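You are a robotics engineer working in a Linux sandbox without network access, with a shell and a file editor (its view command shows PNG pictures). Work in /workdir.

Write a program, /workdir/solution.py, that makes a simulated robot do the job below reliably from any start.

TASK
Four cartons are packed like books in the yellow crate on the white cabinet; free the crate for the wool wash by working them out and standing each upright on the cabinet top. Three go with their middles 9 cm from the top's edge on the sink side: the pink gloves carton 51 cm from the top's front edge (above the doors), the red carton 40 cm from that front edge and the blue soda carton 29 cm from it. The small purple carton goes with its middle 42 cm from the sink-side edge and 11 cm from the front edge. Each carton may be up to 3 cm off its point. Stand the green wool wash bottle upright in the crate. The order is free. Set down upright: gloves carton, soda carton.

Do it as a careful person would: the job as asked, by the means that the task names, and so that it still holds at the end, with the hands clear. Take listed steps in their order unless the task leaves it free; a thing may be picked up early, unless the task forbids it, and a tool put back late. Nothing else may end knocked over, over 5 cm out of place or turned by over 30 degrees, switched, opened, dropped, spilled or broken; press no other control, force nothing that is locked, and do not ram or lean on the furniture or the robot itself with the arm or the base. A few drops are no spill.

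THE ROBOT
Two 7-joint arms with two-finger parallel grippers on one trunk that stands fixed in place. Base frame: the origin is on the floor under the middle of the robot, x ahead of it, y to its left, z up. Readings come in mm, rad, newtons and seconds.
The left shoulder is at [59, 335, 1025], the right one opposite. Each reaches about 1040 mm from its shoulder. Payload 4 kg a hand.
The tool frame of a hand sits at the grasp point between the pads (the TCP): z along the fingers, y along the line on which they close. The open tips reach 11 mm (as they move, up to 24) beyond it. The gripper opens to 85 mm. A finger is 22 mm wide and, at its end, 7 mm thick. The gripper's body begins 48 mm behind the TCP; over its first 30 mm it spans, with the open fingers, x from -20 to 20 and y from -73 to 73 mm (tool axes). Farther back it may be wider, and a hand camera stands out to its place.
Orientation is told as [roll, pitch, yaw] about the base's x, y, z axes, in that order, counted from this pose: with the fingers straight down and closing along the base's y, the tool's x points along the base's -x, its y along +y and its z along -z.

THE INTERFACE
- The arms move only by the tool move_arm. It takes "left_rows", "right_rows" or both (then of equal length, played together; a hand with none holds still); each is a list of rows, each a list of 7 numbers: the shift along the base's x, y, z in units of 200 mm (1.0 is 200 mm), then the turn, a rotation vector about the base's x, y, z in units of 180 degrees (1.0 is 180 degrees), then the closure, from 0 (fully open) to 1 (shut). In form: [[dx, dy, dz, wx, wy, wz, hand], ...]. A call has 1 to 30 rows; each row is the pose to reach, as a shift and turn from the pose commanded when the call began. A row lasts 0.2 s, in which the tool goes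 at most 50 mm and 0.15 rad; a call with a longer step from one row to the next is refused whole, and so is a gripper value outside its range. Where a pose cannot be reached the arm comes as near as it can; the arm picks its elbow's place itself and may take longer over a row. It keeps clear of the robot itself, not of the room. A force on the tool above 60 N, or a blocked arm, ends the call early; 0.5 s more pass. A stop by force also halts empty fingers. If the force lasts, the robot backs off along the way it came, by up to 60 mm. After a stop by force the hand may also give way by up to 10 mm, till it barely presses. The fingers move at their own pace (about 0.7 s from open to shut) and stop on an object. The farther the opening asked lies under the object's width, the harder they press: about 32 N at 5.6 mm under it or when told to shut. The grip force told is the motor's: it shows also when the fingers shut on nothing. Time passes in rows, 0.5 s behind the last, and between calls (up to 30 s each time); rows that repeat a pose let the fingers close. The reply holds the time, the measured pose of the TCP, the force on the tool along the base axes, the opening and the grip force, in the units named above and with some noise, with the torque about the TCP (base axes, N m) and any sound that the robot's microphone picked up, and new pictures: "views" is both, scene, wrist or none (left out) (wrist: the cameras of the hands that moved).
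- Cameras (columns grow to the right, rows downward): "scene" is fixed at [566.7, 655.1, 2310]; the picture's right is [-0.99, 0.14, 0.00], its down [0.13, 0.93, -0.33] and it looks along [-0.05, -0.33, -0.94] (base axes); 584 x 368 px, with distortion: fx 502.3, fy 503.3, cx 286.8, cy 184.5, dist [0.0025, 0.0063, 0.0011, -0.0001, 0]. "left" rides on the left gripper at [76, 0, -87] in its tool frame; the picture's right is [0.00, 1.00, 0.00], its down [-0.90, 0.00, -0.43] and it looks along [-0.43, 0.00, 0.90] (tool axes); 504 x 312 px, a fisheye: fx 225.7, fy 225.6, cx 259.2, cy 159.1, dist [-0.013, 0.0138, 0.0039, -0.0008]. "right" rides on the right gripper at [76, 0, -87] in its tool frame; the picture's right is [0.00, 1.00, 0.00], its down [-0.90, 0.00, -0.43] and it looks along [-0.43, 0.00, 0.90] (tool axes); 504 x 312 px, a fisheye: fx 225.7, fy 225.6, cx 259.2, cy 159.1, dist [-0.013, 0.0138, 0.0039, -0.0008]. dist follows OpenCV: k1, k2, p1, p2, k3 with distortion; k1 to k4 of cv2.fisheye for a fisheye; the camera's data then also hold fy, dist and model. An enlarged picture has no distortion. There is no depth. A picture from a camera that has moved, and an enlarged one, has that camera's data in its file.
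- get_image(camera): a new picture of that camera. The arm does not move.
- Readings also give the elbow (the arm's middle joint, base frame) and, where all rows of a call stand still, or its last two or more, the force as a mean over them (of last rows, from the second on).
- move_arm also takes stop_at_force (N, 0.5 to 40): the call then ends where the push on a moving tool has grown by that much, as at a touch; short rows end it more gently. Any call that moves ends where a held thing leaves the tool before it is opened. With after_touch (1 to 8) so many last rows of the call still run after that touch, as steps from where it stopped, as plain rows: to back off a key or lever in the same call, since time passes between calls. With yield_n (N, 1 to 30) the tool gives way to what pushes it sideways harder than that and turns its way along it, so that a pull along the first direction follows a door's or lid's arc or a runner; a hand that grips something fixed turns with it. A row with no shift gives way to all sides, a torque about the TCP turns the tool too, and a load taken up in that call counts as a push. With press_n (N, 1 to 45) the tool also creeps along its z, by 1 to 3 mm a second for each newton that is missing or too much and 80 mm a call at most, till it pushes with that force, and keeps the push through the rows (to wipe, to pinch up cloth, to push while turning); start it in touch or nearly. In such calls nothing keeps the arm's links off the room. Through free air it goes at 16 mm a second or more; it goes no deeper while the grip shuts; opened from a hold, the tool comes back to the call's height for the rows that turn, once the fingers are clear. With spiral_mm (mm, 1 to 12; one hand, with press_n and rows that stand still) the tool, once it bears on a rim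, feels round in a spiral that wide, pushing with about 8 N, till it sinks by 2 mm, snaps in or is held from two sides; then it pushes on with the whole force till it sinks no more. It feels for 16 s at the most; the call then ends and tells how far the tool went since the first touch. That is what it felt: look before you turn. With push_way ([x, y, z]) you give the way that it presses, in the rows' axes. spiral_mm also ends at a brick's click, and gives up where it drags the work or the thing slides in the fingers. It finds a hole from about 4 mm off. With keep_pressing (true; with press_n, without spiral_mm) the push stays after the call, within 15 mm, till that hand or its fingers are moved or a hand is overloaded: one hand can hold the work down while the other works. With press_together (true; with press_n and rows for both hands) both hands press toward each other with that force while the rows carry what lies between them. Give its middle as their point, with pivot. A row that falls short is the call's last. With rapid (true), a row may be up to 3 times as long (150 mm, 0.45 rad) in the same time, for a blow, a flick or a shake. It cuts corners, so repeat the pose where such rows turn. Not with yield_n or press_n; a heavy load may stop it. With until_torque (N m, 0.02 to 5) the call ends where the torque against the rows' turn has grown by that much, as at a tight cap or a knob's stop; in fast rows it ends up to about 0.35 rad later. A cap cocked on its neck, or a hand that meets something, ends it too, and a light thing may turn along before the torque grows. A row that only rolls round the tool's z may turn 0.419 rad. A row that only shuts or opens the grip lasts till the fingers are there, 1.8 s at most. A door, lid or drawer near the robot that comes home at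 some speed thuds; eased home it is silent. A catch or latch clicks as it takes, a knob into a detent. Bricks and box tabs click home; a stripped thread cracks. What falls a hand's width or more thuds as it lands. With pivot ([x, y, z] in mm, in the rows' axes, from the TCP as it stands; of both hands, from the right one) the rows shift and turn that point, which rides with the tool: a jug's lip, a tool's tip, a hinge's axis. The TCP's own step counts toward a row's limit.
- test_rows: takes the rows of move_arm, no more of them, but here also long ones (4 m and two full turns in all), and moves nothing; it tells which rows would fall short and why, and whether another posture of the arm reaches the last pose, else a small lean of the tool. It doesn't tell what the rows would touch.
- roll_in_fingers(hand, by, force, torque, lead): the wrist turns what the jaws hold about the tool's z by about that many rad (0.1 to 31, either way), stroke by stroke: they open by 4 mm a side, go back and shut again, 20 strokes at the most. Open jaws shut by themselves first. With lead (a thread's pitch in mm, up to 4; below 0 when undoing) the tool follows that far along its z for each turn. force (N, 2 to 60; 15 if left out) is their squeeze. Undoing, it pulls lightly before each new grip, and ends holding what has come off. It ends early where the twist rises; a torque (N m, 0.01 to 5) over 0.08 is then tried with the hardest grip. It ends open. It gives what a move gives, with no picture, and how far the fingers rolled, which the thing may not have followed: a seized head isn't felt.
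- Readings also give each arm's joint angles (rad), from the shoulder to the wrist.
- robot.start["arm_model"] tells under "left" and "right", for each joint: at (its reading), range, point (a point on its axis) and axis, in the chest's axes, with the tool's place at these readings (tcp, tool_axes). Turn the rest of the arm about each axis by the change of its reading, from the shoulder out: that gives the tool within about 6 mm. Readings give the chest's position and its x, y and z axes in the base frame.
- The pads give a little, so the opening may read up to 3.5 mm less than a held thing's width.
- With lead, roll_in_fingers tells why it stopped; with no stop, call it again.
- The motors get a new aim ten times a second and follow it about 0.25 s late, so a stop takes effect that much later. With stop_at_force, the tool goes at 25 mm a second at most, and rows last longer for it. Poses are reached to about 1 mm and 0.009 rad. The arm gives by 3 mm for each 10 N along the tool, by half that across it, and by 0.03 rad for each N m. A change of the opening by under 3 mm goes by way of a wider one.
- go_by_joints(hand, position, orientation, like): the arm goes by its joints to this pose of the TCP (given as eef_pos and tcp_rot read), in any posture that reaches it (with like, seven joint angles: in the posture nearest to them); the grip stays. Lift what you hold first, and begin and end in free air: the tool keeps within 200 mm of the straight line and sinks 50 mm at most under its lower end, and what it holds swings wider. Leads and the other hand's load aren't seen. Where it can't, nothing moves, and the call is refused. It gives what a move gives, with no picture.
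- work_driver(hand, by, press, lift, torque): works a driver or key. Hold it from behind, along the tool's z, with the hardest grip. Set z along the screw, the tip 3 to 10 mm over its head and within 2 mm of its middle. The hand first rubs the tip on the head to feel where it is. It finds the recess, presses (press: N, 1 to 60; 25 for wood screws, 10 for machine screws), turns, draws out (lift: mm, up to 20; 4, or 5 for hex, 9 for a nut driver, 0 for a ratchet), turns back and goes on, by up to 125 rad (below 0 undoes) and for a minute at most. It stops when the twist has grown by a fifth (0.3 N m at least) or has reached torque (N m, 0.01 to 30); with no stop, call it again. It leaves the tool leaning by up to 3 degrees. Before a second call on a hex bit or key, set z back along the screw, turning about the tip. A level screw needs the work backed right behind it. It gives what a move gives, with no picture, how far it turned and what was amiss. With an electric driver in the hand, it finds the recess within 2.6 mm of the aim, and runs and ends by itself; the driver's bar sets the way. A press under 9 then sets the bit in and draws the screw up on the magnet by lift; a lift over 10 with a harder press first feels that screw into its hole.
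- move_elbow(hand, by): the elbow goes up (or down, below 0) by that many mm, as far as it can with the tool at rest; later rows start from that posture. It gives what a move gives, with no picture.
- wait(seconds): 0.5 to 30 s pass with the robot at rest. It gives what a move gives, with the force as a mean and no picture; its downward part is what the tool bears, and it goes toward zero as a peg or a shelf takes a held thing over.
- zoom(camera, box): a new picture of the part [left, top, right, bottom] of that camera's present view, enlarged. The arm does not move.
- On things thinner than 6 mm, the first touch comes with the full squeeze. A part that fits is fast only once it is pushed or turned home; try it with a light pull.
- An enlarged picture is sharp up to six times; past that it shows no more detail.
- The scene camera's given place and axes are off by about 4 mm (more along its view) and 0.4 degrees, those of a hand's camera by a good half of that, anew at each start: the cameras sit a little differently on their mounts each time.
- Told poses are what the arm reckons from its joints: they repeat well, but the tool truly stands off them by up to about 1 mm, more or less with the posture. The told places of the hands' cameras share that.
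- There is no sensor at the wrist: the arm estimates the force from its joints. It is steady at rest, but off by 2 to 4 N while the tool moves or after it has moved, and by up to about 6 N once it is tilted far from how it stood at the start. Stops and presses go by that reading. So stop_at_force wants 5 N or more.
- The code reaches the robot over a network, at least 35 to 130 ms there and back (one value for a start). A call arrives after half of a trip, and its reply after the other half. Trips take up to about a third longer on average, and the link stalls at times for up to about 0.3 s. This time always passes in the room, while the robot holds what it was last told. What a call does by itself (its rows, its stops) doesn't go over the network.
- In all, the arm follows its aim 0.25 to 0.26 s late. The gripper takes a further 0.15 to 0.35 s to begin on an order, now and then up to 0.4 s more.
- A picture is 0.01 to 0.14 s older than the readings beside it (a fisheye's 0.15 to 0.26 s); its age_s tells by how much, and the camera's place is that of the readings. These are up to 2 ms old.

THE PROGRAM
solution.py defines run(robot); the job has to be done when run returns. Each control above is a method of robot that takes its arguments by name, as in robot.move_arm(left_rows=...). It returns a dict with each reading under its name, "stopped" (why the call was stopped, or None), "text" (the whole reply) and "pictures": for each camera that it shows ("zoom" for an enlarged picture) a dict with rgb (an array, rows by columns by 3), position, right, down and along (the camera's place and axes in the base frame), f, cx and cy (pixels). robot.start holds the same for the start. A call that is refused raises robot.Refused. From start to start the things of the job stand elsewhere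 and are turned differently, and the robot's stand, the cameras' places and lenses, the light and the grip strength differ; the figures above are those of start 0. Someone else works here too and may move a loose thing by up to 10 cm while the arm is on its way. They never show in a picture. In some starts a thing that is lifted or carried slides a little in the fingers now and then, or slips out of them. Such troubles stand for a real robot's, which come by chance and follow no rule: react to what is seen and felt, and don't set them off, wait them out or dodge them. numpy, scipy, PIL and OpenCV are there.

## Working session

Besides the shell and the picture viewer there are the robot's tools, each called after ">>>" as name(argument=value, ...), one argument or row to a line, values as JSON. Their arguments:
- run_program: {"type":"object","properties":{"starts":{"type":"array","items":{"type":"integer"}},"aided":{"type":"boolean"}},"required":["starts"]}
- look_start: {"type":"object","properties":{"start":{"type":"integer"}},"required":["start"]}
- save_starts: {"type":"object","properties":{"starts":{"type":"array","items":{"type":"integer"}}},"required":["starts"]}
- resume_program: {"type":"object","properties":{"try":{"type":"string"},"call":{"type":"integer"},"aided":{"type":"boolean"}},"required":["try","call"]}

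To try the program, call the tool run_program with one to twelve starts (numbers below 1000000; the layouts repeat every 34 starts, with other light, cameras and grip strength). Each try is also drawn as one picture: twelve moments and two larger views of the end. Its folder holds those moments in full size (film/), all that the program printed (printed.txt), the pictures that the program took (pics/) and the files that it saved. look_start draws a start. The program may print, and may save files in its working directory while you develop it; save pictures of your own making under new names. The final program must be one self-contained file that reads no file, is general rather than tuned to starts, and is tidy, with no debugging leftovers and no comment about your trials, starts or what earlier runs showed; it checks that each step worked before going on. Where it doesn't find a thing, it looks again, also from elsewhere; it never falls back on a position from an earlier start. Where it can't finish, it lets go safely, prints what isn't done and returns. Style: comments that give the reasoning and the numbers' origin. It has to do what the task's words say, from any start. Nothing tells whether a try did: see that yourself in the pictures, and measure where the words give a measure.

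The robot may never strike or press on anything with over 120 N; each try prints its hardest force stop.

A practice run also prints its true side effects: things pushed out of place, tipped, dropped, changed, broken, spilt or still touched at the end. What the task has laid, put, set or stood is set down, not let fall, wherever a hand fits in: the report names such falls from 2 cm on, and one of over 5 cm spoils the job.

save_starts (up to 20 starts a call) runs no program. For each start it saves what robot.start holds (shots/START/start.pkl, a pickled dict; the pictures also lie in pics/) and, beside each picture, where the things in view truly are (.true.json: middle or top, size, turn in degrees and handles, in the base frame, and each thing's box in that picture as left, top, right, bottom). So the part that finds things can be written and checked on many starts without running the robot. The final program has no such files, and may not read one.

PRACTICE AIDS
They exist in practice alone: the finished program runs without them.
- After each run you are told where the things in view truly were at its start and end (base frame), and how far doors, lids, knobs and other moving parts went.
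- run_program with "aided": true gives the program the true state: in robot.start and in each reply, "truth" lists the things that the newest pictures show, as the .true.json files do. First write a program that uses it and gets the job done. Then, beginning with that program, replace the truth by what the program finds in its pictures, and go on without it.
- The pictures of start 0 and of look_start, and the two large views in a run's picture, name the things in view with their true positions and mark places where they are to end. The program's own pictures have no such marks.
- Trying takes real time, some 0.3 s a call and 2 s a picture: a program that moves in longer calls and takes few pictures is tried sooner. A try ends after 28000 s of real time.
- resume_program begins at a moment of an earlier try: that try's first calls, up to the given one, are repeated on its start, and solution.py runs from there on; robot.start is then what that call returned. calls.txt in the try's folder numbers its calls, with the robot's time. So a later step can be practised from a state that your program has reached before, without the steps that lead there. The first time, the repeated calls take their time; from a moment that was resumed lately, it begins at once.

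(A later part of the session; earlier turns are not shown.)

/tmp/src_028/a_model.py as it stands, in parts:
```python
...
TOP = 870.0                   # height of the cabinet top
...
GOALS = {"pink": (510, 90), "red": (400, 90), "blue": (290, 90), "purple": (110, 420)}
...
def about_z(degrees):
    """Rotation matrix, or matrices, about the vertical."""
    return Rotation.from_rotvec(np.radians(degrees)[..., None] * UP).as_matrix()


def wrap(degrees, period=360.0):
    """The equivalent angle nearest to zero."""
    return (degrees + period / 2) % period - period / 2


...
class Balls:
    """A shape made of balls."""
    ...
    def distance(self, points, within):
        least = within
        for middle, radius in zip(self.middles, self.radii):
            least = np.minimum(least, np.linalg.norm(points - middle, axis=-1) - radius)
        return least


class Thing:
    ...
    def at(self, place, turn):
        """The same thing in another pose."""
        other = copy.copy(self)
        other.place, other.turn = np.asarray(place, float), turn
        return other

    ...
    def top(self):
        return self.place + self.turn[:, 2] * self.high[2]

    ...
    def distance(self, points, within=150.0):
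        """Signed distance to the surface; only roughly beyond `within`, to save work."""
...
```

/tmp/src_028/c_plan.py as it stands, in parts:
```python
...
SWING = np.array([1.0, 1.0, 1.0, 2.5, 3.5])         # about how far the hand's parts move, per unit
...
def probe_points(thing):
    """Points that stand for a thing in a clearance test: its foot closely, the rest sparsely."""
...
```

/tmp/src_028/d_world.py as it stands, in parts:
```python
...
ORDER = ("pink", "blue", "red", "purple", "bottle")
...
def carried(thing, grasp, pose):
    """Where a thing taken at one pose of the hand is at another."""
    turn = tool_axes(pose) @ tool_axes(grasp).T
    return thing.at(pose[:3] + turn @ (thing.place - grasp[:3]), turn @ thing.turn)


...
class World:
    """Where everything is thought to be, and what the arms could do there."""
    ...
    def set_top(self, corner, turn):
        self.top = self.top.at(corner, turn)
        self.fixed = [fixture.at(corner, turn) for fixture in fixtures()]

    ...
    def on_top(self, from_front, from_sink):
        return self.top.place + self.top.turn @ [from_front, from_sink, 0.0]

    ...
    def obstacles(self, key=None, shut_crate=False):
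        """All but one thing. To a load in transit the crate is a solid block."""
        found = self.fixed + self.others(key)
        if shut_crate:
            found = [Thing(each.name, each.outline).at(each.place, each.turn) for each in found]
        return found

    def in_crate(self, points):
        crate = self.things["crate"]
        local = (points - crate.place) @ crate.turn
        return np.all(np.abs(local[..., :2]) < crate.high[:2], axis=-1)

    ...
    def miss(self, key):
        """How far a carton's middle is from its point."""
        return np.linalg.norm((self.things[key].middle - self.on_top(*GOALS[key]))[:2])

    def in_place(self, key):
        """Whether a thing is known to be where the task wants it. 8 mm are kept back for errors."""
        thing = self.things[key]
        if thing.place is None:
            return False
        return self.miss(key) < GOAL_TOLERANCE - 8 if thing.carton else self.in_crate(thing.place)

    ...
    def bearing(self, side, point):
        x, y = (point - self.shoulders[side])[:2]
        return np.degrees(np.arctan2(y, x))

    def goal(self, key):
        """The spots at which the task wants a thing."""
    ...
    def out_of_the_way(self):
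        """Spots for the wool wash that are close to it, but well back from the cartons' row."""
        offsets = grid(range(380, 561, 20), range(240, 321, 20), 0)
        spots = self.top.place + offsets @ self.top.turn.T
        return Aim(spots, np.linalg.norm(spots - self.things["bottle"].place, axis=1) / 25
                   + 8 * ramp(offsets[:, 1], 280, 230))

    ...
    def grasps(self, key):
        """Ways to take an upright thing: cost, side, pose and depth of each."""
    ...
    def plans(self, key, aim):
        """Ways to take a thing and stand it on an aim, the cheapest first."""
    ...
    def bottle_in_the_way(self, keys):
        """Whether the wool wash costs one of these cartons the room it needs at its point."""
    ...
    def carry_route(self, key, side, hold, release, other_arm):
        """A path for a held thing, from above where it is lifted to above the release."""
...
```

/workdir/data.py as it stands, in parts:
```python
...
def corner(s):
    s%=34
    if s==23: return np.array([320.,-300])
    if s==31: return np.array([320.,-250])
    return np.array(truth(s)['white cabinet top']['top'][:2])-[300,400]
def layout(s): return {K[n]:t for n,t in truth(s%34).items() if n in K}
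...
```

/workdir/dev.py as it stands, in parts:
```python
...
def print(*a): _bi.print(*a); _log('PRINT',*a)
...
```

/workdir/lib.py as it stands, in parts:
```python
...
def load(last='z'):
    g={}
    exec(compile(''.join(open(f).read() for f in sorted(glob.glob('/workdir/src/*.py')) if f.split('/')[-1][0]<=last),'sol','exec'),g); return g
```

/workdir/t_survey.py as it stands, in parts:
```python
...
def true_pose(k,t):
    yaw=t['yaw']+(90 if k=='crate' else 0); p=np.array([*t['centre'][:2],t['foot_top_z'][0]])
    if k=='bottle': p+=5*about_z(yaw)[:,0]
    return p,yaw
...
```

```bash
cd /workdir; cat src/c_plan.py; cat t_fuzz.py; cat t_fake.py; cat lib.py
```

```text
# ------------------------------------------------------------------ planning
# A pose of a hand is [x, y, z, heading, tilt]. The fingers close level and across the heading.
# At tilt 0 they point down, at 90 along the heading, with the camera on the upper side.

WRIST, FOREARM, UPPER_ARM = 309.0, 314.0, 421.0     # lengths in the robot's arm model
RISE = np.array([0.0, 0.0, 1.0, 0.0, 0.0])          # 1 mm up, as a change of pose
SWING = np.array([1.0, 1.0, 1.0, 2.5, 3.5])         # about how far the hand's parts move, per unit
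ROOMY = 30.0      # more clearance than this brings nothing
SAG = 15.0        # kept free under a carried thing, as it may slide in the fingers
# By its angular momentum, a slim carton that lands on one edge can tip over from about 70 mm up.
# This height leaves a margin for its speed, and one that slips out is just clear of the fingers.
LOW = 40.0
# The arm's own weight (N) as it acts at the elbow, the wrist and the TCP, and the most moment
# (N mm) that the shoulder motor holds. At full stretch that leaves under 1 kg for a load.
OWN_WEIGHT, SHOULDER_MOMENT = (18.9, 21.0, 10.8), 37200.0
# The robot's camera mast, and the beam that carries its arms.
TRUNK = [disc(80, 0, 1900), block(-100, 130, -470, 470, 0, 900)]


def tool_axes(poses):
    heading, tilt = np.moveaxis(np.radians(np.asarray(poses)[..., 3:]), -1, 0)
    ahead = np.stack([np.cos(heading), np.sin(heading), 0 * heading], axis=-1)
    sin, cos = np.sin(tilt)[..., None], np.cos(tilt)[..., None]
    return np.stack([cos * ahead + sin * UP, np.cross(ahead, UP), sin * ahead - cos * UP], axis=-1)


def tip_reach(gap):
    """How far the fingertips stand beyond the TCP; they swing forward as they close."""
    return float(np.interp(gap, [0, 40, 60, 85], [24, 22.3, 20, 11]))


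def hand_balls(gap):
    """Balls that cover the hand, as rows of x, y, z (tool axes) and radius."""
    tip, pad = tip_reach(gap), gap / 2
    finger = [(x, pad + 3.5, tip - 4, 4) for x in (-7, 7)]
    finger += [(x, pad + 6.5, tip - z, 6.5) for x in (-4.5, 4.5) for z in (13, 22, 31)]
    finger += [(0, pad + 16, tip - 50, 14), (0, pad / 2 + 37, tip / 2 - 56, 14),
               (0, pad / 3 + 46, -75, 14), (0, 25, -70, 23), (55, 24, -153, 22)]
    body = [(0, 0, -70, 23), (-36, 0, -100, 26), (52, 0, -110, 18), (80, 0, -100, 24),
            (0, 0, -115, 38), (0, 0, -150, 42)]
    body += [(0, 0, z, 48) for z in (-190, -230, -270, -WRIST)]
    return np.array(finger + [(x, -y, z, r) for x, y, z, r in finger] + body, float)


def probe_points(thing):
    """Points that stand for a thing in a clearance test: its foot closely, the rest sparsely."""
    _, half, radius = thing.slabs[0]
    foot = grid(*(np.linspace(-side, side, int(side / 6) + 1) for side in half[:2]), 0.0)
    core = np.clip(foot, radius - half, half - radius) * [1, 1, 0]
    beyond = np.linalg.norm(foot - core, axis=1, keepdims=True)
    foot = core + (foot - core) * np.minimum(1, radius / (beyond + 1e-9))
    return np.vstack([foot, thing.skin(45)[0]]) @ thing.turn.T + thing.place


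class Reach:
    """The shape of one arm, with a given opening and load, among given obstacles."""

    def __init__(self, shoulder, gap, obstacles=(), load=None, weight=0.0, ground=None):
        self.shoulder, self.obstacles = shoulder, obstacles
        self.weights = np.add(OWN_WEIGHT, [0, 0, weight + 1.5])    # 1.5 N are kept in hand
        self.load = np.zeros((0, 3)) if load is None else load     # points in tool axes
        self.ground = ground                                       # what a load should stay over
        self.hand = np.vstack([hand_balls(gap), np.pad(self.load, ((0, 0), (0, 1)))])

    def shape(self, poses):
        """Middles and radii of the balls, and how many mm of reach are to spare."""
        axes = tool_axes(poses)
        wrist = poses[:, :3] - WRIST * axes[:, :, 2]
        span = np.linalg.norm(wrist - self.shoulder, axis=1, keepdims=True)
        along = (wrist - self.shoulder) / span
        upward = UP - along * along[:, 2:]
        upward /= np.linalg.norm(upward, axis=1, keepdims=True) + 1e-9
        run = (span ** 2 + UPPER_ARM ** 2 - FOREARM ** 2) / (2 * span)
        bend = np.sqrt(np.maximum(UPPER_ARM ** 2 - run ** 2, 0))
        forearm = self.shoulder + run * along + bend * upward - wrist
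        # The elbow is taken to be up. The arm may swing it aside, so the balls grow toward it.
        parts = np.linspace(0.2, 1, 5)
        middles = np.hstack([poses[:, None, :3] + self.hand[:, :3] @ axes.transpose(0, 2, 1),
                             wrist[:, None] + parts[:, None] * forearm[:, None]])
        radii = np.hstack([np.tile(self.hand[:, 3], (len(poses), 1)), 48 + 0.3 * bend * parts])
        # Limits: the elbow stretched or folded, the wrist's 2 rad of bend, the shoulder's strength.
        levers = np.stack([wrist + forearm, wrist, poses[:, :3]], axis=1) - self.shoulder
        moment = np.linalg.norm(self.weights @ levers[..., :2], axis=1)
        wrist_bend = np.arccos(np.clip(-(forearm * axes[:, :, 2]).sum(axis=1) / FOREARM, -1, 1))
        spare = np.min([728 - span[:, 0], span[:, 0] - 270, (1.98 - wrist_bend) * 150,
                        (SHOULDER_MOMENT - moment) / self.weights.sum()], axis=0)
        return middles, radii, spare

    def room(self, poses):
        """For each pose the least clearance (far below 0 if out of reach), and the spare reach."""
        middles, radii, spare = self.shape(poses)
        gaps = [obstacle.distance(middles, radii + ROOMY) - radii for obstacle in self.obstacles]
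        # The arm keeps its elbow clear of the robot by itself, so there only the hand counts.
        gaps.append(slab_distance(middles[:, :len(self.hand)], TRUNK) - self.hand[:, 3])
        least = np.min([gap.min(axis=1) for gap in gaps], axis=0)
        return np.minimum(least, ROOMY + 20 * np.minimum(spare, 0)), spare

    def price(self, poses, need):
        """The cost of a mm of travel at each pose: more where it is tight or a fall is bad."""
        clear, spare = self.room(poses)
        price = 1 + ((ROOMY - clear) / 7) ** 2 + 3 * ramp(spare, 25, 0)
        if self.ground is not None:
            axes = tool_axes(poses)      # a load keeps its tilt, so it hangs equally low in all
            height = poses[:, 2] + (self.load @ axes[0, 2]).min() + SAG - TOP
            under = poses[:, :3] + axes @ self.load.mean(axis=0)
            under[:, 2] = TOP - 100
            price += 3 * ramp(self.ground.distance(under), -50, 0)
            price *= 1 + 3 * ramp(height, LOW, LOW + 20)
        return np.where(clear < need(poses), np.inf, price)

    def path_costs(self, paths, need):
        """Costs of paths with equally many corners, sampled every 10 mm or closer."""
        total = np.zeros(len(paths))
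        for starts, ends in zip(paths.transpose(1, 0, 2), paths.transpose(1, 0, 2)[1:]):
            lengths = np.linalg.norm((ends - starts) * SWING, axis=1)
            poses = np.linspace(starts, ends, int(lengths.max() / 10) + 2)
            prices = self.price(poses.reshape(-1, 5), need).reshape(len(poses), -1)
            total += prices.mean(axis=0) * (lengths + 1)
        return total

    def route(self, start, goal):
        """Corners of a cheap, clear path between two poses, or None.

        A roadmap of random poses is searched; its edges are tested only as paths ask for them.
        """
        ends = np.array([start, goal])
        at_ends = self.room(ends)[0]

        def need(poses):
            """12 mm of clearance; less close to an end that has less itself."""
            away = np.linalg.norm((poses[:, None] - ends) * SWING, axis=-1)
            return np.minimum(12, (at_ends - 2 + 0.1 * away).min(axis=1))

        if at_ends[1] < 2 or at_ends[0] < -15:
            return None
        straight = np.linalg.norm((goal - start) * SWING) + 1
        if self.path_costs(ends[None], need)[0] < 1.3 * straight:
            return ends
        # A load keeps its tilt; an empty hand may lean.
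        spread = np.array([130, 150, 0, 30, 0 if len(self.load) else 15])
        random = np.random.default_rng(0)
        low, high = ends.min(axis=0) - spread, ends.max(axis=0) + spread + 200 * RISE
        # The poses lie above the straight line, round both ends, along the line, and all about.
        nodes = np.vstack([
            ends, *(np.linspace(start, goal, 6) + rise * RISE for rise in (0, 40, 80, 130, 190)),
            np.repeat(ends, 60, axis=0) + random.normal(0, 0.25, (120, 5)) * (spread + 80 * RISE),
            np.linspace(start, goal, 400) + random.normal(0, 0.4, (400, 5)) * spread
            + random.uniform(-1, 1, (400, 1)) * np.maximum(abs(goal - start) * RISE, 60 * RISE),
            random.uniform(low, high, (500, 5))])
        if len(self.load):      # a load also gets many poses that are level with the lower end
            nodes = np.vstack([nodes, nodes[2::3] * (1 - RISE) + ends[:, 2].min() * RISE])
        prices = self.price(nodes, need)
        nodes, prices = nodes[np.isfinite(prices)], prices[np.isfinite(prices)]
        lengths = np.linalg.norm((nodes[:, None] - nodes) * SWING, axis=-1) + 1
        near = lengths <= np.sort(lengths, axis=1)[:, min(18, len(nodes) - 1), None]
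        costs = np.where(near | near.T, lengths * (prices[:, None] + prices) / 2, 0)
        tested = np.zeros_like(near)
        while True:
            before = dijkstra(costs, indices=0, return_predecessors=True)[1]
            if before[1] < 0:
                return None
            path = [1]
            while path[0]:
                path.insert(0, before[path[0]])
            edges = np.array([edge for edge in zip(path, path[1:]) if not tested[edge]])
            if not len(edges):
                return self.smooth(nodes[path], need, spread, random)
            a, b = edges.T
            costs[a, b] = costs[b, a] = np.nan_to_num(self.path_costs(nodes[edges], need), posinf=0)
            tested[a, b] = tested[b, a] = True

    def smooth(self, path, need, spread, random):
        """Drops corners that aren't needed and moves the others to where the path is cheaper."""
        for size in (0.25, 0.15, 0.08):
            index = 1
            while index < len(path) - 1:
                trials = np.tile(path[index - 1:index + 2], (14, 1, 1))
                trials[1, 1] = trials[0, ::2].mean(axis=0)
                trials[2:, 1] += random.normal(0, size, (12, 5)) * spread
                trials[8:, 1, 2] += random.normal(0, 100 * size, 6)
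                costs = self.path_costs(trials, need)
                if costs[1] < 1.03 * costs.min():
                    path = np.delete(path, index, axis=0)
                else:
                    path[index] = trials[np.argmin(costs), 1]
                    index += 1
        return path


"""Random layouts from the ranges of the 34 known ones (a little wider), run through the kinematic stand-in."""
import sys; args=sys.argv[1:]; sys.argv=sys.argv[:1]
from t_fake import *
import t_fake
def make(seed):
    rng=np.random.default_rng(seed); n=int(rng.choice([i for i in range(34) if i not in(23,31)])); T=catalogue(); c0=np.append(data.corner(n),TOP)
    for k,t in data.layout(n).items(): p,y=true_pose(k,t); T[k]=T[k].at(p,about_z(wrap(y,180)))
    c=np.array([rng.choice([320,320,370,370,420]),rng.choice([-350,-300,-300,-250,-250,-250,-200,-200,-150,-50,50]),TOP],float)
    u,v=(120,rng.uniform(170,260)) if rng.random()<.7 else (rng.uniform(80,120),170)
    d=np.array([u,v,0])+c-T['crate'].place
    for k in T: T[k]=T[k].at(T[k].place+d,T[k].turn)
    fx=[f.at(c,np.eye(3)) for f in fixtures()][1:]
    while True:
        b=T['bottle'].at(c+[rng.uniform(350,585),rng.uniform(160,420),0],about_z(rng.uniform(0,180))); pts=probe_points(b)
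        if b.place[0]<955 and min(o.distance(pts).min() for o in fx+[T[k] for k in('jug','ammonia','crate')])>8: break
    T['bottle']=b; return n,c,T
def fr(s,v):
    s.world.set_top(s.c,np.eye(3)); s.things.update(s.T); return True
t_fake.FEyes.find_room=fr
for seed in eval(args[0]):
    n,c,T=make(seed); t_fake.FEyes.c,t_fake.FEyes.T=c,T
    print('seed',seed,'corner',c[:2],'crate',(T['crate'].place-c)[:2].round(),'bottle',(T['bottle'].place-c)[:2].round(),round(T['bottle'].yaw),end=' : ')
    try: go(n)
    except Exception as e: print('EXC',repr(e))
"""Kinematic stand-in for the robot: runs the Job's planning and motion offline with true places."""
import lib,sys,time,pickle; G=lib.load('h'); globals().update(G)
import data,kin0
from t_survey import true_pose
np.set_printoptions(precision=1,suppress=True,linewidth=220)
class Fake:
    class Refused(Exception): pass
    def __init__(s,n):
        s.start=pickle.load(open(f'shots/{n}/start.pkl','rb')); s.k={h:kin0.Arm(s.start['arm_model'][h],np.array(s.start['chest position'])) for h in('left','right')}
        s.q={h:np.array(s.start[h+'_joint angles']) for h in s.k}; s.gap={h:85. for h in s.k}; s.hist=[]; s.near=(999,); s.dev=[]; s.clock=0; s.job=None
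    def reply(s):
        r={'stopped':None,'text':'','clock':s.clock}
        for h in s.k:
            p,R,P,_=s.k[h].fk(s.q[h]); r.update({h+'_eef_pos':p,h+'_tcp_rot':Rotation.from_matrix(R@ZERO_AXES).as_euler('xyz'),h+'_joint angles':s.q[h],h+'_elbow':P[3],h+'_finger_gap':s.gap[h]+(4.6 if s.gap[h] in(35.4,) else 8 if s.gap[h] in (47,40) else 0),h+'_gripper_force':10,h+'_wrist_force':np.zeros(3)})
        return r
    def sim(s,h,rows):
        k=s.k[h]; q=s.q[h]; p0,R0,_,_=k.fk(q); last=np.zeros(6); out=[]
        for row in np.array(rows):
            a,b=Rotation.from_rotvec(last[3:]*np.pi),Rotation.from_rotvec(row[3:6]*np.pi); d=(b*a.inv()).as_rotvec(); n=int(max(np.linalg.norm(row[:3]-last[:3])*200/20,np.linalg.norm(d)/0.08))+1
            for f in np.arange(1,n+1)/n:
                p=p0+200*(last[:3]+(row[:3]-last[:3])*f); R=(Rotation.from_rotvec(d*f)*a).as_matrix()@R0; q=k.ik(q,p,R,it=2)
            if np.linalg.norm(k.fk(q)[0]-p)>1: q=k.ik(q,p,R,it=25)
            out.append((q,np.linalg.norm(k.fk(q)[0]-p))); last=row[:6]
        return out
    def check(s,h,Q):
        P=np.array([s.k[h].fk(q)[2] for q in Q]); pts=np.vstack([np.linspace(P[:,1],P[:,3],6).reshape(-1,3),np.linspace(P[:,3],P[:,5],8).reshape(-1,3)])
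        for o in s.job.world.obstacles(): s.near=min(s.near,(int(o.distance(pts).min()-48),o.name[:7],h[0],s.job.seq[-1] if s.job.seq else ''))
    def test_rows(s,**kw):
        h='left' if 'left_rows' in kw else 'right'; return {'text':'would fall short' if max(e for q,e in s.sim(h,kw[h+'_rows']))>5 else 'ok'}
    def move_arm(s,**kw):
        h='left' if 'left_rows' in kw else 'right'; rows=kw[h+'_rows']
        st='stop_at_force' in kw and s.job.g
        if st: rows=[r for r in rows if r[2]*200>-s.job.g.height-1] or [[0]*6+[rows[0][6]]]
        o=s.sim(h,rows); s.q[h]=o[-1][0]; s.gap[h]=round(85*(1-rows[-1][6]),1); s.hist+=[(h,q) for q,e in o]; s.check(h,[q for q,e in o]); s.clock+=0.2*len(rows)+0.6; return dict(s.reply(),stopped='touch' if st else None)
    def go_by_joints(s,hand,position,orientation,like):
        q0=s.q[hand]; s.q[hand]=s.k[hand].ik(np.array(like,float),np.array(position),Rotation.from_euler('xyz',orientation).as_matrix()@ZERO_AXES,it=20); P=np.array([s.k[hand].fk(q)[0] for q in np.linspace(q0,s.q[hand],15)]); s.dev.append((np.linalg.norm(P-np.linspace(P[0],P[-1],15),axis=1).max(),min(P[0,2],P[-1,2])-P[:,2].min())); s.clock+=3; return s.reply()
class FEyes(Eyes):
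    def look(s,*c): return []
    def locate(s,*a,**k): pass
    def notice_moves(s,*a,**k): pass
    def gone(s,*a): return False
    fallen=gone
    def find_packed(s,*a,**k): return True
    def find_room(s,v):
        s.world.set_top(np.append(data.corner(s.n),TOP),np.eye(3))
        for k,t in data.layout(s.n).items(): p,y=true_pose(k,t); s.things[k]=s.things[k].at(p,about_z(wrap(y,180)))
        return True
G['Imprint']=lambda *a:None
class FJob(Job):
    def move(s,key,aim): s.seq.append(key[:3]); return Job.move(s,key,aim)
    def grasp(s,arm,key,*a): s.seq[-1]+=arm.side[0].upper(); s.g=None; s.g=Job.grasp(s,arm,key,*a); return s.g
    def let_go(s,*a): s.g=None; return Job.let_go(s,*a)
def stats(R):
    o=[]
    for h in R.k:
        Q=np.array([q for hh,q in R.hist if hh==h][17:]); sw=[]
        for q in Q:
            _,_,P,_=R.k[h].fk(q); a=P[5]-P[1]; a/=np.linalg.norm(a); u=UP-a*a[2]; u/=np.linalg.norm(u); e=P[3]-P[1]; 
            if P[5][0]>330: sw.append(np.degrees(np.arctan2(e@np.cross(u,a)*(1 if h=='left' else -1),e@u)))
        o.append('%s q%.1f %s'%(h[0],abs(Q[:,[0,2,4,6]]).max(),np.round([min(sw),max(sw)]) if sw else ''))
    return ' '.join(o)
def go(n):
    R=Fake(n); J=FJob(R); J.eyes.__class__=FEyes; J.eyes.n=n; J.g=None; J.seq=[]; R.job=J; t=time.time()
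    try: J.work()
    except Stuck as e: print('STOP',e)
    print(n,'%ds %ds'%(time.time()-t,R.clock),' '.join(J.seq),J.undone(),stats(R),R.near,flush=True); return R,J
if __name__=='__main__':
    if len(sys.argv)>2: exec(sys.argv[2],G)
    for n in eval(sys.argv[1]): go(n)
import glob
def load(last='z'):
    g={}
    exec(compile(''.join(open(f).read() for f in sorted(glob.glob('/workdir/src/*.py')) if f.split('/')[-1][0]<=last),'sol','exec'),g); return g
```

```bash
cd /workdir; cat src/g_grip.py; ls runs/031*; cat runs/031_*287*/printed.txt 2>/dev/null; nproc; free -g
```

```text
# ------------------------------------------------------------ a thing in the hand

class Grip:
    """Moves a held thing together with its model, and watches that it stays in the fingers."""

    def __init__(self, arm, key, eyes):
        self.arm, self.key, self.eyes, self.world = arm, key, eyes, eyes.world
        self.lost = False
        self.taken, self.taken_at = self.thing, arm.pose
        self.imprint = Imprint(self.thing, *eyes.look(arm.side)) if self.thing.carton else None

    @property
    def thing(self):
        return self.world.things[self.key]

    @property
    def height(self):
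        """How far the thing's lowest point is above what lies under it."""
        return probe_points(self.thing)[:, 2].min() - self.world.floor_at(self.thing.place)

    def slide(self):
        """Measures how far a carton has moved in the fingers, and moves its model with it.

        The bottle's plain round neck shows nothing of the kind; for it the finger gap has to do.
        """
        expected = carried(self.taken, self.taken_at, self.arm.pose)
        if self.imprint:
            self.world.things[self.key] = self.imprint.find(expected, self.arm.axes[:, 1],
                                                            *self.eyes.look(self.arm.side))
        return np.linalg.norm(self.thing.top - expected.top)

    def carry(self, corners, stride, slow_below=0.0, **options):
        """Takes the thing through the poses. Returns whether a touch it felt for ended the move."""
        hold = self.arm.pose
        try:
            stopped = self.arm.follow(corners, stride, slow_below, **options) or ""
        finally:
            self.world.things[self.key] = carried(self.thing, hold, self.arm.pose)
        if "left the tool" in stopped or not self.arm.holds(self.thing):
            self.lost = True
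            raise Stuck(f"the {self.thing.name} slipped out of the fingers")
        if "blocked" in stopped:     # perhaps too heavy this far out: draw it in further next time
            self.thing.weight += 1.0
        if stopped and not options:
            raise Stuck(stopped)
        return bool(stopped)

    def haul(self, route):
        """Carries the thing along a route: slowly where it is low enough to land upright if it
        slips out, and without delay where it is not."""
        self.carry(route, CARRY, slow_below=self.arm.pose[2] - self.height + LOW + 10)

    def route_to(self, aim, other_arm):
        """The path to above the aim's best spot."""
        cost, release = self.world.release(self.key, self.arm.side, self.arm.pose, aim)
        route = self.world.carry_route(self.key, self.arm.side, self.arm.pose, release, other_arm)
        if not np.isfinite(cost) or route is None:
            raise Stuck(f"no clear way for the {self.thing.name}")
        return route

    def lift(self, route):
        """Slides the thing to under the route's start if need be, and tries the grip with a short
        lift, from which the thing can still be put back."""
        hold = self.arm.pose
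        under = route[0] + (hold - route[0]) * RISE
        corners = [under + LOW * RISE]
        if np.linalg.norm((under - hold)[:2]) > 2:
            corners[:0] = hold + EASING * RISE, under + EASING * RISE
        self.carry(corners, CAREFUL)
        if self.slide() > 9 or self.thing.lean > 6:
            raise Stuck(f"the {self.thing.name} has slid in the fingers")

    def set_down(self):
        """Lowers the thing until it is felt to stand."""
        if self.height > LOW + 5:
            self.haul([self.arm.pose - (self.height - LOW) * RISE])
        for force in (6, 9):       # a stop in mid-air may be the drift of the force reading
            way = max(self.height, 0) + 10
            touched = self.carry([self.arm.pose - way * RISE], FEELING, stop_at_force=force)
            if touched and self.height < 5:
                return
        if self.height > 5:        # felt early: it has slid down in the fingers, or met something
            self.slide()
        if self.height > 15:
            raise Stuck(f"something is under the {self.thing.name}")

    def put_anywhere(self, other_arm):
        """After trouble: stands the thing straight down if it is low, else on the nearest free
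        spot. If no spot will do, it is at least lowered onto what is under it."""
        failed = []
        for elsewhere in (self.height > LOW + 10, True, True, False):
            if self.lost or self.height <= 5:
                return
            try:
                if elsewhere:
                    self.haul(self.route_to(self.world.anywhere_near(self.key, failed), other_arm))
                return self.set_down()
            except Stuck:
                failed.append(self.thing.place)


runs/031_start287:
calls.txt
film
film.png
pics
printed.txt
solution.py

runs/031_start288:
calls.txt
film
film.png
pics
printed.txt
solution.py

runs/031_start289:
calls.txt
film
film.png
pics
printed.txt
solution.py

runs/031_start290:
calls.txt
film
film.png
pics
printed.txt
solution.py

runs/031_start291:
calls.txt
film
film.png
pics
printed.txt
solution.py

runs/031_start292:
calls.txt
film
film.png
pics
printed.txt
solution.py

runs/031_start293:
calls.txt
film
film.png
pics
printed.txt
solution.py

runs/031_start294:
calls.txt
film
film.png
pics
printed.txt
solution.py

runs/031_start295:
calls.txt
film
film.png
pics
printed.txt
solution.py

runs/031_start296:
calls.txt
film
film.png
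pics
printed.txt
solution.py

runs/031_start297:
calls.txt
film
film.png
pics
printed.txt
solution.py
Trouble: the pink gloves carton slipped out of the fingers.
Trouble: the red carton slipped out of the fingers.
Trouble: no clear way to move the red carton.
Trouble: no clear way to move the red carton.
Trouble: no clear way to move the red carton.
Trouble: no clear way to move the red carton.
Trouble: no clear way to move the red carton.
Not done: red carton.
2
               total        used        free      shared  buff/cache   available
Mem:               3           0           3           0           0           3
Swap:              0           0           0
```

```bash
cd /workdir; cat src/a_model.py | sed -n 1,219p
```

```text
"""Empties the yellow crate onto the cabinet top and stands the wool wash in it.

The things are found by fitting their shapes to their colours in the pictures.
Grasps and paths are then searched in that model of the room, and each step is
checked by the finger gap, the force and a new picture. Lengths are in mm and
in the base frame, angles in degrees unless rad is written.
"""
import copy
import itertools
from collections import Counter, namedtuple
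from functools import partial

import cv2
import numpy as np
from scipy.sparse.csgraph import dijkstra
from scipy.spatial.transform import Rotation

# ------------------------------------------------------------------ the room
# The sizes and weights are those of the furniture and the things themselves.
# Where each of them stands is found anew in every run.

TOP = 870.0                   # height of the cabinet top
TOP_SIZE = (600.0, 800.0)     # front edge to back, sink side to far side
DOOR_EDGE = (-19, 0, -22)     # the doors' upper outer edge, from the top's front edge
FLOOR = 4.0                   # thickness of the crate's floor
RIM = 90.0                    # height of the crate

# The task's points: mm from the front edge, mm from the sink-side edge.
GOALS = {"pink": (510, 90), "red": (400, 90), "blue": (290, 90), "purple": (110, 420)}
GOAL_TOLERANCE = 30.0

# Ranges of hue (degrees) and saturation after white balance. The least
# saturation is about half the paint's, so that outlines fall on mid-edge.
COLOURS = {
    "pink": ((315, 349), (0.17, 0.52)),
    "red": ((347, 372), (0.48, 1.0)),
    "blue": ((203, 236), (0.35, 1.0)),
    "purple": ((252, 300), (0.27, 1.0)),
    "green": ((82, 145), (0.17, 1.0)),
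    "lemon": ((50, 72), (0.22, 0.62)),
    "yellow": ((36, 62), (0.62, 1.0)),
}

UP = np.array([0.0, 0.0, 1.0])


class Stuck(Exception):
    """A step cannot be done; the message says why."""


def about_z(degrees):
    """Rotation matrix, or matrices, about the vertical."""
    return Rotation.from_rotvec(np.radians(degrees)[..., None] * UP).as_matrix()


def wrap(degrees, period=360.0):
    """The equivalent angle nearest to zero."""
    return (degrees + period / 2) % period - period / 2


def slab(length, width, low, high, radius=0.0, x=0.0, y=0.0):
    """An upright box with rounded side edges: middle, half sizes, radius."""
    return (np.array([x, y, (low + high) / 2]),
            np.array([length, width, high - low]) / 2, radius)


def disc(diameter, low, high, x=0.0, y=0.0):
    return slab(diameter, diameter, low, high, diameter / 2, x, y)


def block(x0, x1, y0, y1, low, high):
    return slab(x1 - x0, y1 - y0, low, high, 0.0, (x0 + x1) / 2, (y0 + y1) / 2)


def slab_distance(points, slabs):
    """Signed distance from points to the nearest of the slabs."""
    least = np.inf
    for middle, half, radius in slabs:
        x, y, z = np.moveaxis(np.abs(points - middle) - half + [radius, radius, 0], -1, 0)
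        side = (np.hypot(np.maximum(x, 0), np.maximum(y, 0))
                + np.minimum(np.maximum(x, y), 0) - radius)
        least = np.minimum(least, np.hypot(np.maximum(side, 0), np.maximum(z, 0))
                           + np.minimum(np.maximum(side, z), 0))
    return least


class Balls:
    """A shape made of balls."""

    def __init__(self, middles, radii):
        self.middles, self.radii = middles, np.broadcast_to(radii, len(middles))

    def distance(self, points, within):
        least = within
        for middle, radius in zip(self.middles, self.radii):
            least = np.minimum(least, np.linalg.norm(points - middle, axis=-1) - radius)
        return least


class Thing:
    """A rigid shape made of slabs. Its frame sits in the middle of its foot, x along its length."""

    def __init__(self, name, slabs, colours=(), outline=None, carton=False, weight=0.0):
        self.name, self.slabs = name, slabs
        self.weight = weight                 # in newtons
        self.colours = colours               # of its body, then of its label and cap
        self.outline = outline or slabs      # the shape as a camera sees it
        self.carton = carton                 # a carton's end toward +x is a white panel of text
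        self.low = np.min([middle - half for middle, half, _ in slabs], axis=0)
        self.high = np.max([middle + half for middle, half, _ in slabs], axis=0)
        self.size = self.high - self.low
        self.place, self.turn = None, np.eye(3)
        self.skins = {}

    def at(self, place, turn):
        """The same thing in another pose."""
        other = copy.copy(self)
        other.place, other.turn = np.asarray(place, float), turn
        return other

    @property
    def middle(self):
        return self.place + self.turn[:, 2] * self.high[2] / 2

    @property
    def top(self):
        return self.place + self.turn[:, 2] * self.high[2]

    @property
    def yaw(self):
        return np.degrees(np.arctan2(self.turn[1, 0], self.turn[0, 0]))

    @property
    def lean(self):
        return np.degrees(np.arccos(np.clip(self.turn[2, 2], -1, 1)))

    def distance(self, points, within=150.0):
        """Signed distance to the surface; only roughly beyond `within`, to save work."""
        local = (points - self.place) @ self.turn
        x, y, z = np.moveaxis(np.maximum(self.low - local, local - self.high), -1, 0)
        result = np.maximum(np.maximum(x, y), z)
        near = result < within
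        if near.any():
            result[near] = slab_distance(local[near], self.slabs)
        return result

    def skin(self, step):
        """Points on the outline about `step` apart, and their normals scaled by their area."""
        if step not in self.skins:
            count = np.maximum(np.round(self.size / step).astype(int), 2)
            cell = self.size / count
            cells = np.moveaxis(np.indices(count + 2), 0, -1)
            inside = slab_distance(self.low + (cells - 0.5) * cell, self.outline) < 0
            points, areas = [], []
            for axis, way in enumerate(np.eye(3)):
                faces = np.argwhere(np.diff(inside, axis=axis))
                points.append(self.low + (faces - 0.5 + way / 2) * cell)
                areas.append(np.full(len(faces), cell.prod() / cell[axis]))
            points, areas = np.vstack(points), np.concatenate(areas)
            normals = np.stack([slab_distance(points + way, self.outline)
                                - slab_distance(points - way, self.outline)
                                for way in np.eye(3)], axis=-1)
            normals /= np.linalg.norm(normals, axis=1, keepdims=True) + 1e-9
            points -= slab_distance(points, self.outline)[:, None] * normals
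            # A staircase of cell faces has |nx| + |ny| + |nz| times the true area.
            areas /= np.maximum(np.abs(normals).sum(axis=1), 1)
            keep = normals[:, 0] < (0.9 if self.carton else 2)
            self.skins[step] = points[keep], (normals * areas[:, None])[keep]
        return self.skins[step]

    def balls(self, step):
        """Balls about `step` apart that cover the outline."""
        return Balls(self.skin(step)[0] @ self.turn.T + self.place, 0.6 * step)


def catalogue():
    """The loose things on the cabinet, by the names used in this program."""
    def carton(name, colour, length, width, height, weight):
        return Thing(name, [slab(length, width, 0, height)], [colour], carton=True, weight=weight)

    crate_walls = [slab(200, 260, 0, FLOOR),
                   slab(4, 260, 0, RIM, x=-98), slab(4, 260, 0, RIM, x=98),
                   slab(200, 4, 0, RIM, y=-128), slab(200, 4, 0, RIM, y=128)]
    # The jug's handle stands out of the outline that is fitted, and it may be on either side.
    jug_outline = [slab(178, 108, 0, 260, 45), slab(148, 84, 0, 300, 42), slab(108, 68, 0, 322, 34),
                   disc(58, 0, 340), disc(46, 0, 368)]
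    jug = jug_outline + [slab(186, 114, 0, 250, 45), slab(160, 50, 0, 306, 25),
                         slab(120, 50, 0, 326, 25)]
    ammonia = [disc(86, 0, 255), disc(68, 0, 278), disc(48, 0, 295), disc(34, 0, 321)]
    # The wool wash's frame is on the axis of its cap, which has a wider collar.
    wool_wash = [slab(112, 72, 0, 185, 30), slab(92, 60, 0, 205, 30), slab(74, 52, 0, 220, 26),
                 slab(60, 50, 0, 234, 25), disc(48, 0, 250), disc(34, 0, 281)]
    return {
        "ammonia": Thing("ammonia bottle", ammonia, ["lemon", "purple"]),
        "jug": Thing("bleach jug", jug, ["yellow", "red", "blue", "lemon"], outline=jug_outline),
        "crate": Thing("crate", crate_walls, ["yellow"], outline=[slab(200, 260, 0, RIM, 10)]),
        "bottle": Thing("wool wash bottle", wool_wash, ["green"], weight=10.5),
        "pink": carton("pink gloves carton", "pink", 100, 40, 180, 2.5),
        "blue": carton("blue soda carton", "blue", 110, 55, 170, 10.0),
        "purple": carton("purple carton", "purple", 90, 40, 140, 2.0),
        "red": carton("red carton", "red", 120, 40, 150, 3.0),
    }


def fixtures():
    """What is built in round the cabinet, from the top's front corner on the sink side."""
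    return [Thing(name, slabs) for name, slabs in {
        "cabinet and sink": [block(-30, 630, -470, 800, -200, 0)],
        "wall": [block(625, 900, -700, 1200, -200, 1000)],
        "gas pipe": [disc(24, 0, 430, 606, 235), block(600, 630, 215, 255, 229, 245),
                     block(550, 630, -330, 250, 395, 455)],
        "switch": [block(608, 630, 450, 570, 190, 290)],
        "wall box": [block(458, 630, 100, 365, 483, 630)],
        "shelf": [block(380, 630, -500, 900, 730, 1000)],
        "tap": [block(430, 630, -290, -90, 100, 240)],
        "partition": [block(-90, 630, -610, -455, -200, 250)],
    }.items()]
```

```bash
cd /workdir
cat > t_mid.py <<'EOF'
"""For each layout, stands each thing at points along its planned route (as after a slip) and asks whether there is a plan from there."""
import sys; args=sys.argv[1:]; sys.argv=sys.argv[:1]
from t_fake import *
SH={'left':np.array([59,335,1025.]),'right':np.array([59,-335,1025.])}
def world(n):
    W=World(SH); W.set_top(np.append(data.corner(n),TOP),np.eye(3))
    for k,t in data.layout(n).items(): p,y=true_pose(k,t); W.things[k]=W.things[k].at(p,about_z(wrap(y,180)))
    return W
NOARM=Balls(np.array([[0,0,5000.]]),1)
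def best(W,key,aim):
    P=W.plans(key,aim)
    for p in P[:12]:
        r=W.carry_route(key,p.side,p.grasp,p.release,NOARM)
        if r is not None: return p,r
    return len(P),None
def steps(n):
    W=world(n); todo=list(ORDER); moved=0
    while todo:
        key=todo[0]; aim=W.goal(key); row=[k for k in todo if k in ORDER[:3]]
        if moved<2 and W.bottle_in_the_way(row): key,aim='bottle',W.out_of_the_way(); moved+=1
        else: todo.pop(0)
        p,r=best(W,key,aim)
        if r is None: print(n,key,'NO PLAN'); return
        yield W,key,aim,p,r
        W.things[key]=carried(W.things[key],p.grasp,p.release)
def along(r,step):
    d=np.append(0,np.cumsum(np.linalg.norm(np.diff(r,axis=0)*SWING,axis=1)))
    return np.array([np.interp(np.arange(step/2,d[-1]+1,step),d,c) for c in r.T]).T
def cases(n,step=45):
    rng=np.random.default_rng(n)
    for W,key,aim,p,r in steps(n):
        old=W.things[key]
        for pose in np.vstack([along(r,step),r[-1:]]):
            t=carried(old,p.grasp,pose); h=t.place[2]-TOP
            if h>75: continue
            t=t.at(np.append(t.place[:2]+rng.normal(0,10,2),TOP),about_z(t.yaw+rng.normal(0,10)))
            pts=probe_points(t); pts[:,2]=np.maximum(pts[:,2],TOP+20)
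            if W.in_crate(t.place) or min(o.distance(pts).min() for o in W.obstacles(key))<1: continue
            V=copy.copy(W); V.things=dict(W.things); V.things[key]=t
            if V.in_place(key): continue
            yield V,key,aim
if __name__=='__main__':
    out=[]
    for n in eval(args[0]):
        s=''; t0=time.time()
        for V,key,aim in cases(n):
            p,r=best(V,key,aim); s+=key[:2] if r is not None else key[:2].upper()+'%d/%d'%(len(V.grasps(key)),p); s+=' '
            out.append((n,key,{k:(t.place,t.yaw) for k,t in V.things.items()},r is not None))
        print(n,int(time.time()-t0),s,flush=True)
    pickle.dump(out,open(args[1],'wb'))
EOF
(OMP_NUM_THREADS=1 timeout 560 python t_mid.py "range(0,34,2)" /tmp/mid_a.pkl > /tmp/mid_a.txt 2>&1 &); OMP_NUM_THREADS=1 timeout 560 python t_mid.py "range(1,34,2)" /tmp/mid_b.pkl > /tmp/mid_b.txt 2>&1; sleep 5; cat /tmp/mid_a.txt /tmp/mid_b.txt
```

```text
0 24 pi pi pi pi pi bl bl re re re RE0/0 bo bo bo bo bo 
2 26 pi pi pi pi pi bl bl bl re re re re re re RE0/0 bo bo bo bo bo 
4 25 pi pi pi pi pi bl bl re re re RE0/0 bo bo bo bo bo bo 
6 32 bo bo bo pi pi pi pi pi pi re bo 
8 18 pi pi pi pi bl RE0/0 re bo bo bo bo 
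10 19 pi pi pi pi pi bl bl re re RE0/0 re re pu bo bo bo 
12 16 pi pi pi pi pi bl bo 
14 19 pi pi pi pi pi bl bl re re re RE0/0 pu bo bo bo 
16 12 pi pi pi pi pi bl re RE0/0 bo 
18 15 pi pi pi pi pi bo bo bo bo 
20 17 pi pi pi pi pi re RE0/0 pu bo bo bo bo 
22 16 pi pi pi pi pi re re re re pu bo 
24 15 pi pi pi pi bl RE0/0 bo 
26 19 pi pi pi pi re re re re re RE0/0 bo bo bo 
28 15 pi pi pi pi bl bo 
30 24 pi pi pi pi pi bl re re re re re RE0/0 bo bo bo bo bo 
32 15 pi pi pi pi bl bl re re RE0/0 RE0/0 bo bo bo bo 
1 22 pi pi pi pi pi bl bl pu bo bo bo bo 
3 25 pi pi pi pi pi bl bl re re re re re re RE0/0 pu bo bo bo 
5 14 pi pi pi pi RE0/0 bo bo 
7 16 pi pi pi pi pi pi re re RE0/0 bo bo 
9 15 pi pi pi pi pi re bo bo bo 
11 20 pi pi pi pi bl re re re re RE0/0 re bo bo bo bo 
13 14 pi pi pi pi pi re bo 
15 16 pi pi pi pi pi re re RE0/0 re re bo 
17 22 pi pi pi pi pi re re re re re re RE0/0 bo bo bo bo 
19 19 pi pi pi pi pi bl bl re re re RE0/0 pu bo bo bo bo bo 
21 23 pi pi pi pi pi pi bl bl bl re re re re re bo bo bo bo bo bo 
23 19 pi pi pi pi pi bl bl re re re bo bo bo 
25 16 pi pi pi pi pi bl bo bo bo 
27 23 pi pi pi pi pi pi RE0/0 re re re re RE0/0 bo bo bo bo bo 
29 23 pi pi pi pi pi bl bl re re re re re RE0/0 bo bo bo 
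31 21 pi pi pi pi pi pi bl re re re RE0/0 bo bo bo 
33 20 pi pi pi pi bl RE0/0 re re re re RE0/0 bo bo bo bo bo 
```

```bash
cd /workdir; cat > t_mid2.py <<'EOF'
import sys; a2=sys.argv[1:]; sys.argv=sys.argv[:1]
from t_mid import *
def load_cases(files=('/tmp/mid_a.pkl','/tmp/mid_b.pkl')):
    for f in files:
        for n,key,T,ok in pickle.load(open(f,'rb')):
            W=world(n)
            for k,(p,y) in T.items(): W.things[k]=W.things[k].at(p,about_z(y))
            yield n,key,W,ok
COL=dict(pink=(200,150,255),red=(0,0,220),blue=(220,80,0),purple=(160,0,140),bottle=(0,160,0),jug=(0,200,230),ammonia=(120,220,220),crate=(0,180,255))
def draw(W,title=''):
    im=np.full((300,300,3),255,np.uint8); o=W.top.place
    px=lambda p:np.stack([(560-(p[...,1]-o[1]))/2.2,(640-(p[...,0]-o[0]))/2.2],-1).round().astype(np.int32)
    cv2.polylines(im,[px(o+np.array([[0,0,0],[600,0,0],[600,800,0],[0,800,0.]]))],True,(0,0,0))
    for k,t in W.things.items():
        P=px(probe_points(t)); cv2.polylines(im,[cv2.convexHull(P)],True,COL[k],2)
    for k,g in GOALS.items(): cv2.circle(im,tuple(int(v) for v in px(W.on_top(*g))),2,COL[k],-1)
    cv2.putText(im,title,(2,12),0,0.4,(0,0,0)); return im
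if __name__=='__main__':
    ims=[]
    for n,key,W,ok in load_cases():
        if not ok:
            t=W.things[key]; print(n,key,(t.place-W.top.place)[:2].round(),round(t.yaw),'miss',round(W.miss(key)),'bear',[round(W.bearing(s,t.place)) for s in SH])
            ims.append(draw(W,f'{n} {key} yaw {t.yaw:.0f}'))
    ims+= [ims[0]*0+255]*(-len(ims)%6)
    cv2.imwrite('v/mid.png',np.vstack([np.hstack(ims[i:i+6]) for i in range(0,len(ims),6)]))
EOF
python t_mid2.py
```

```text
0 red [414. 110.] 81 miss 24 bear [-35, 16]
2 red [381. 119.] 63 miss 35 bear [-36, 18]
4 red [397. 117.] 74 miss 27 bear [-35, 17]
8 red [402.  67.] 85 miss 23 bear [-39, 8]
10 red [396. 211.] 52 miss 122 bear [-23, 25]
14 red [423.  87.] 66 miss 23 bear [-30, 22]
16 red [416. 147.] 66 miss 60 bear [-31, 18]
20 red [370.  60.] 37 miss 43 bear [-40, 8]
24 red [376.  63.] 59 miss 36 bear [-39, 13]
26 red [418. 119.] 81 miss 34 bear [-33, 16]
30 red [388. 134.] 67 miss 46 bear [-35, 19]
32 red [377.  95.] -61 miss 23 bear [-17, 37]
32 red [431.  94.] -77 miss 32 bear [-15, 35]
3 red [394. 144.] 89 miss 55 bear [-34, 19]
5 red [383.  62.] 58 miss 33 bear [-37, 12]
7 red [390. 123.] 57 miss 34 bear [-30, 20]
11 red [391. 129.] 74 miss 40 bear [-36, 13]
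15 red [425. 131.] 39 miss 48 bear [-34, 13]
17 red [398. 127.] 75 miss 37 bear [-38, 14]
19 red [405. 128.] 79 miss 39 bear [-31, 22]
27 red [353. 250.] 12 miss 167 bear [-29, 29]
27 red [405. 119.] 56 miss 29 bear [-35, 17]
29 red [379. 153.] 77 miss 66 bear [-34, 20]
31 red [378.  83.] 65 miss 23 bear [-38, 15]
33 red [343. 242.] 1 miss 162 bear [-36, 21]
33 red [391. 131.] 64 miss 42 bear [-40, 10]
```

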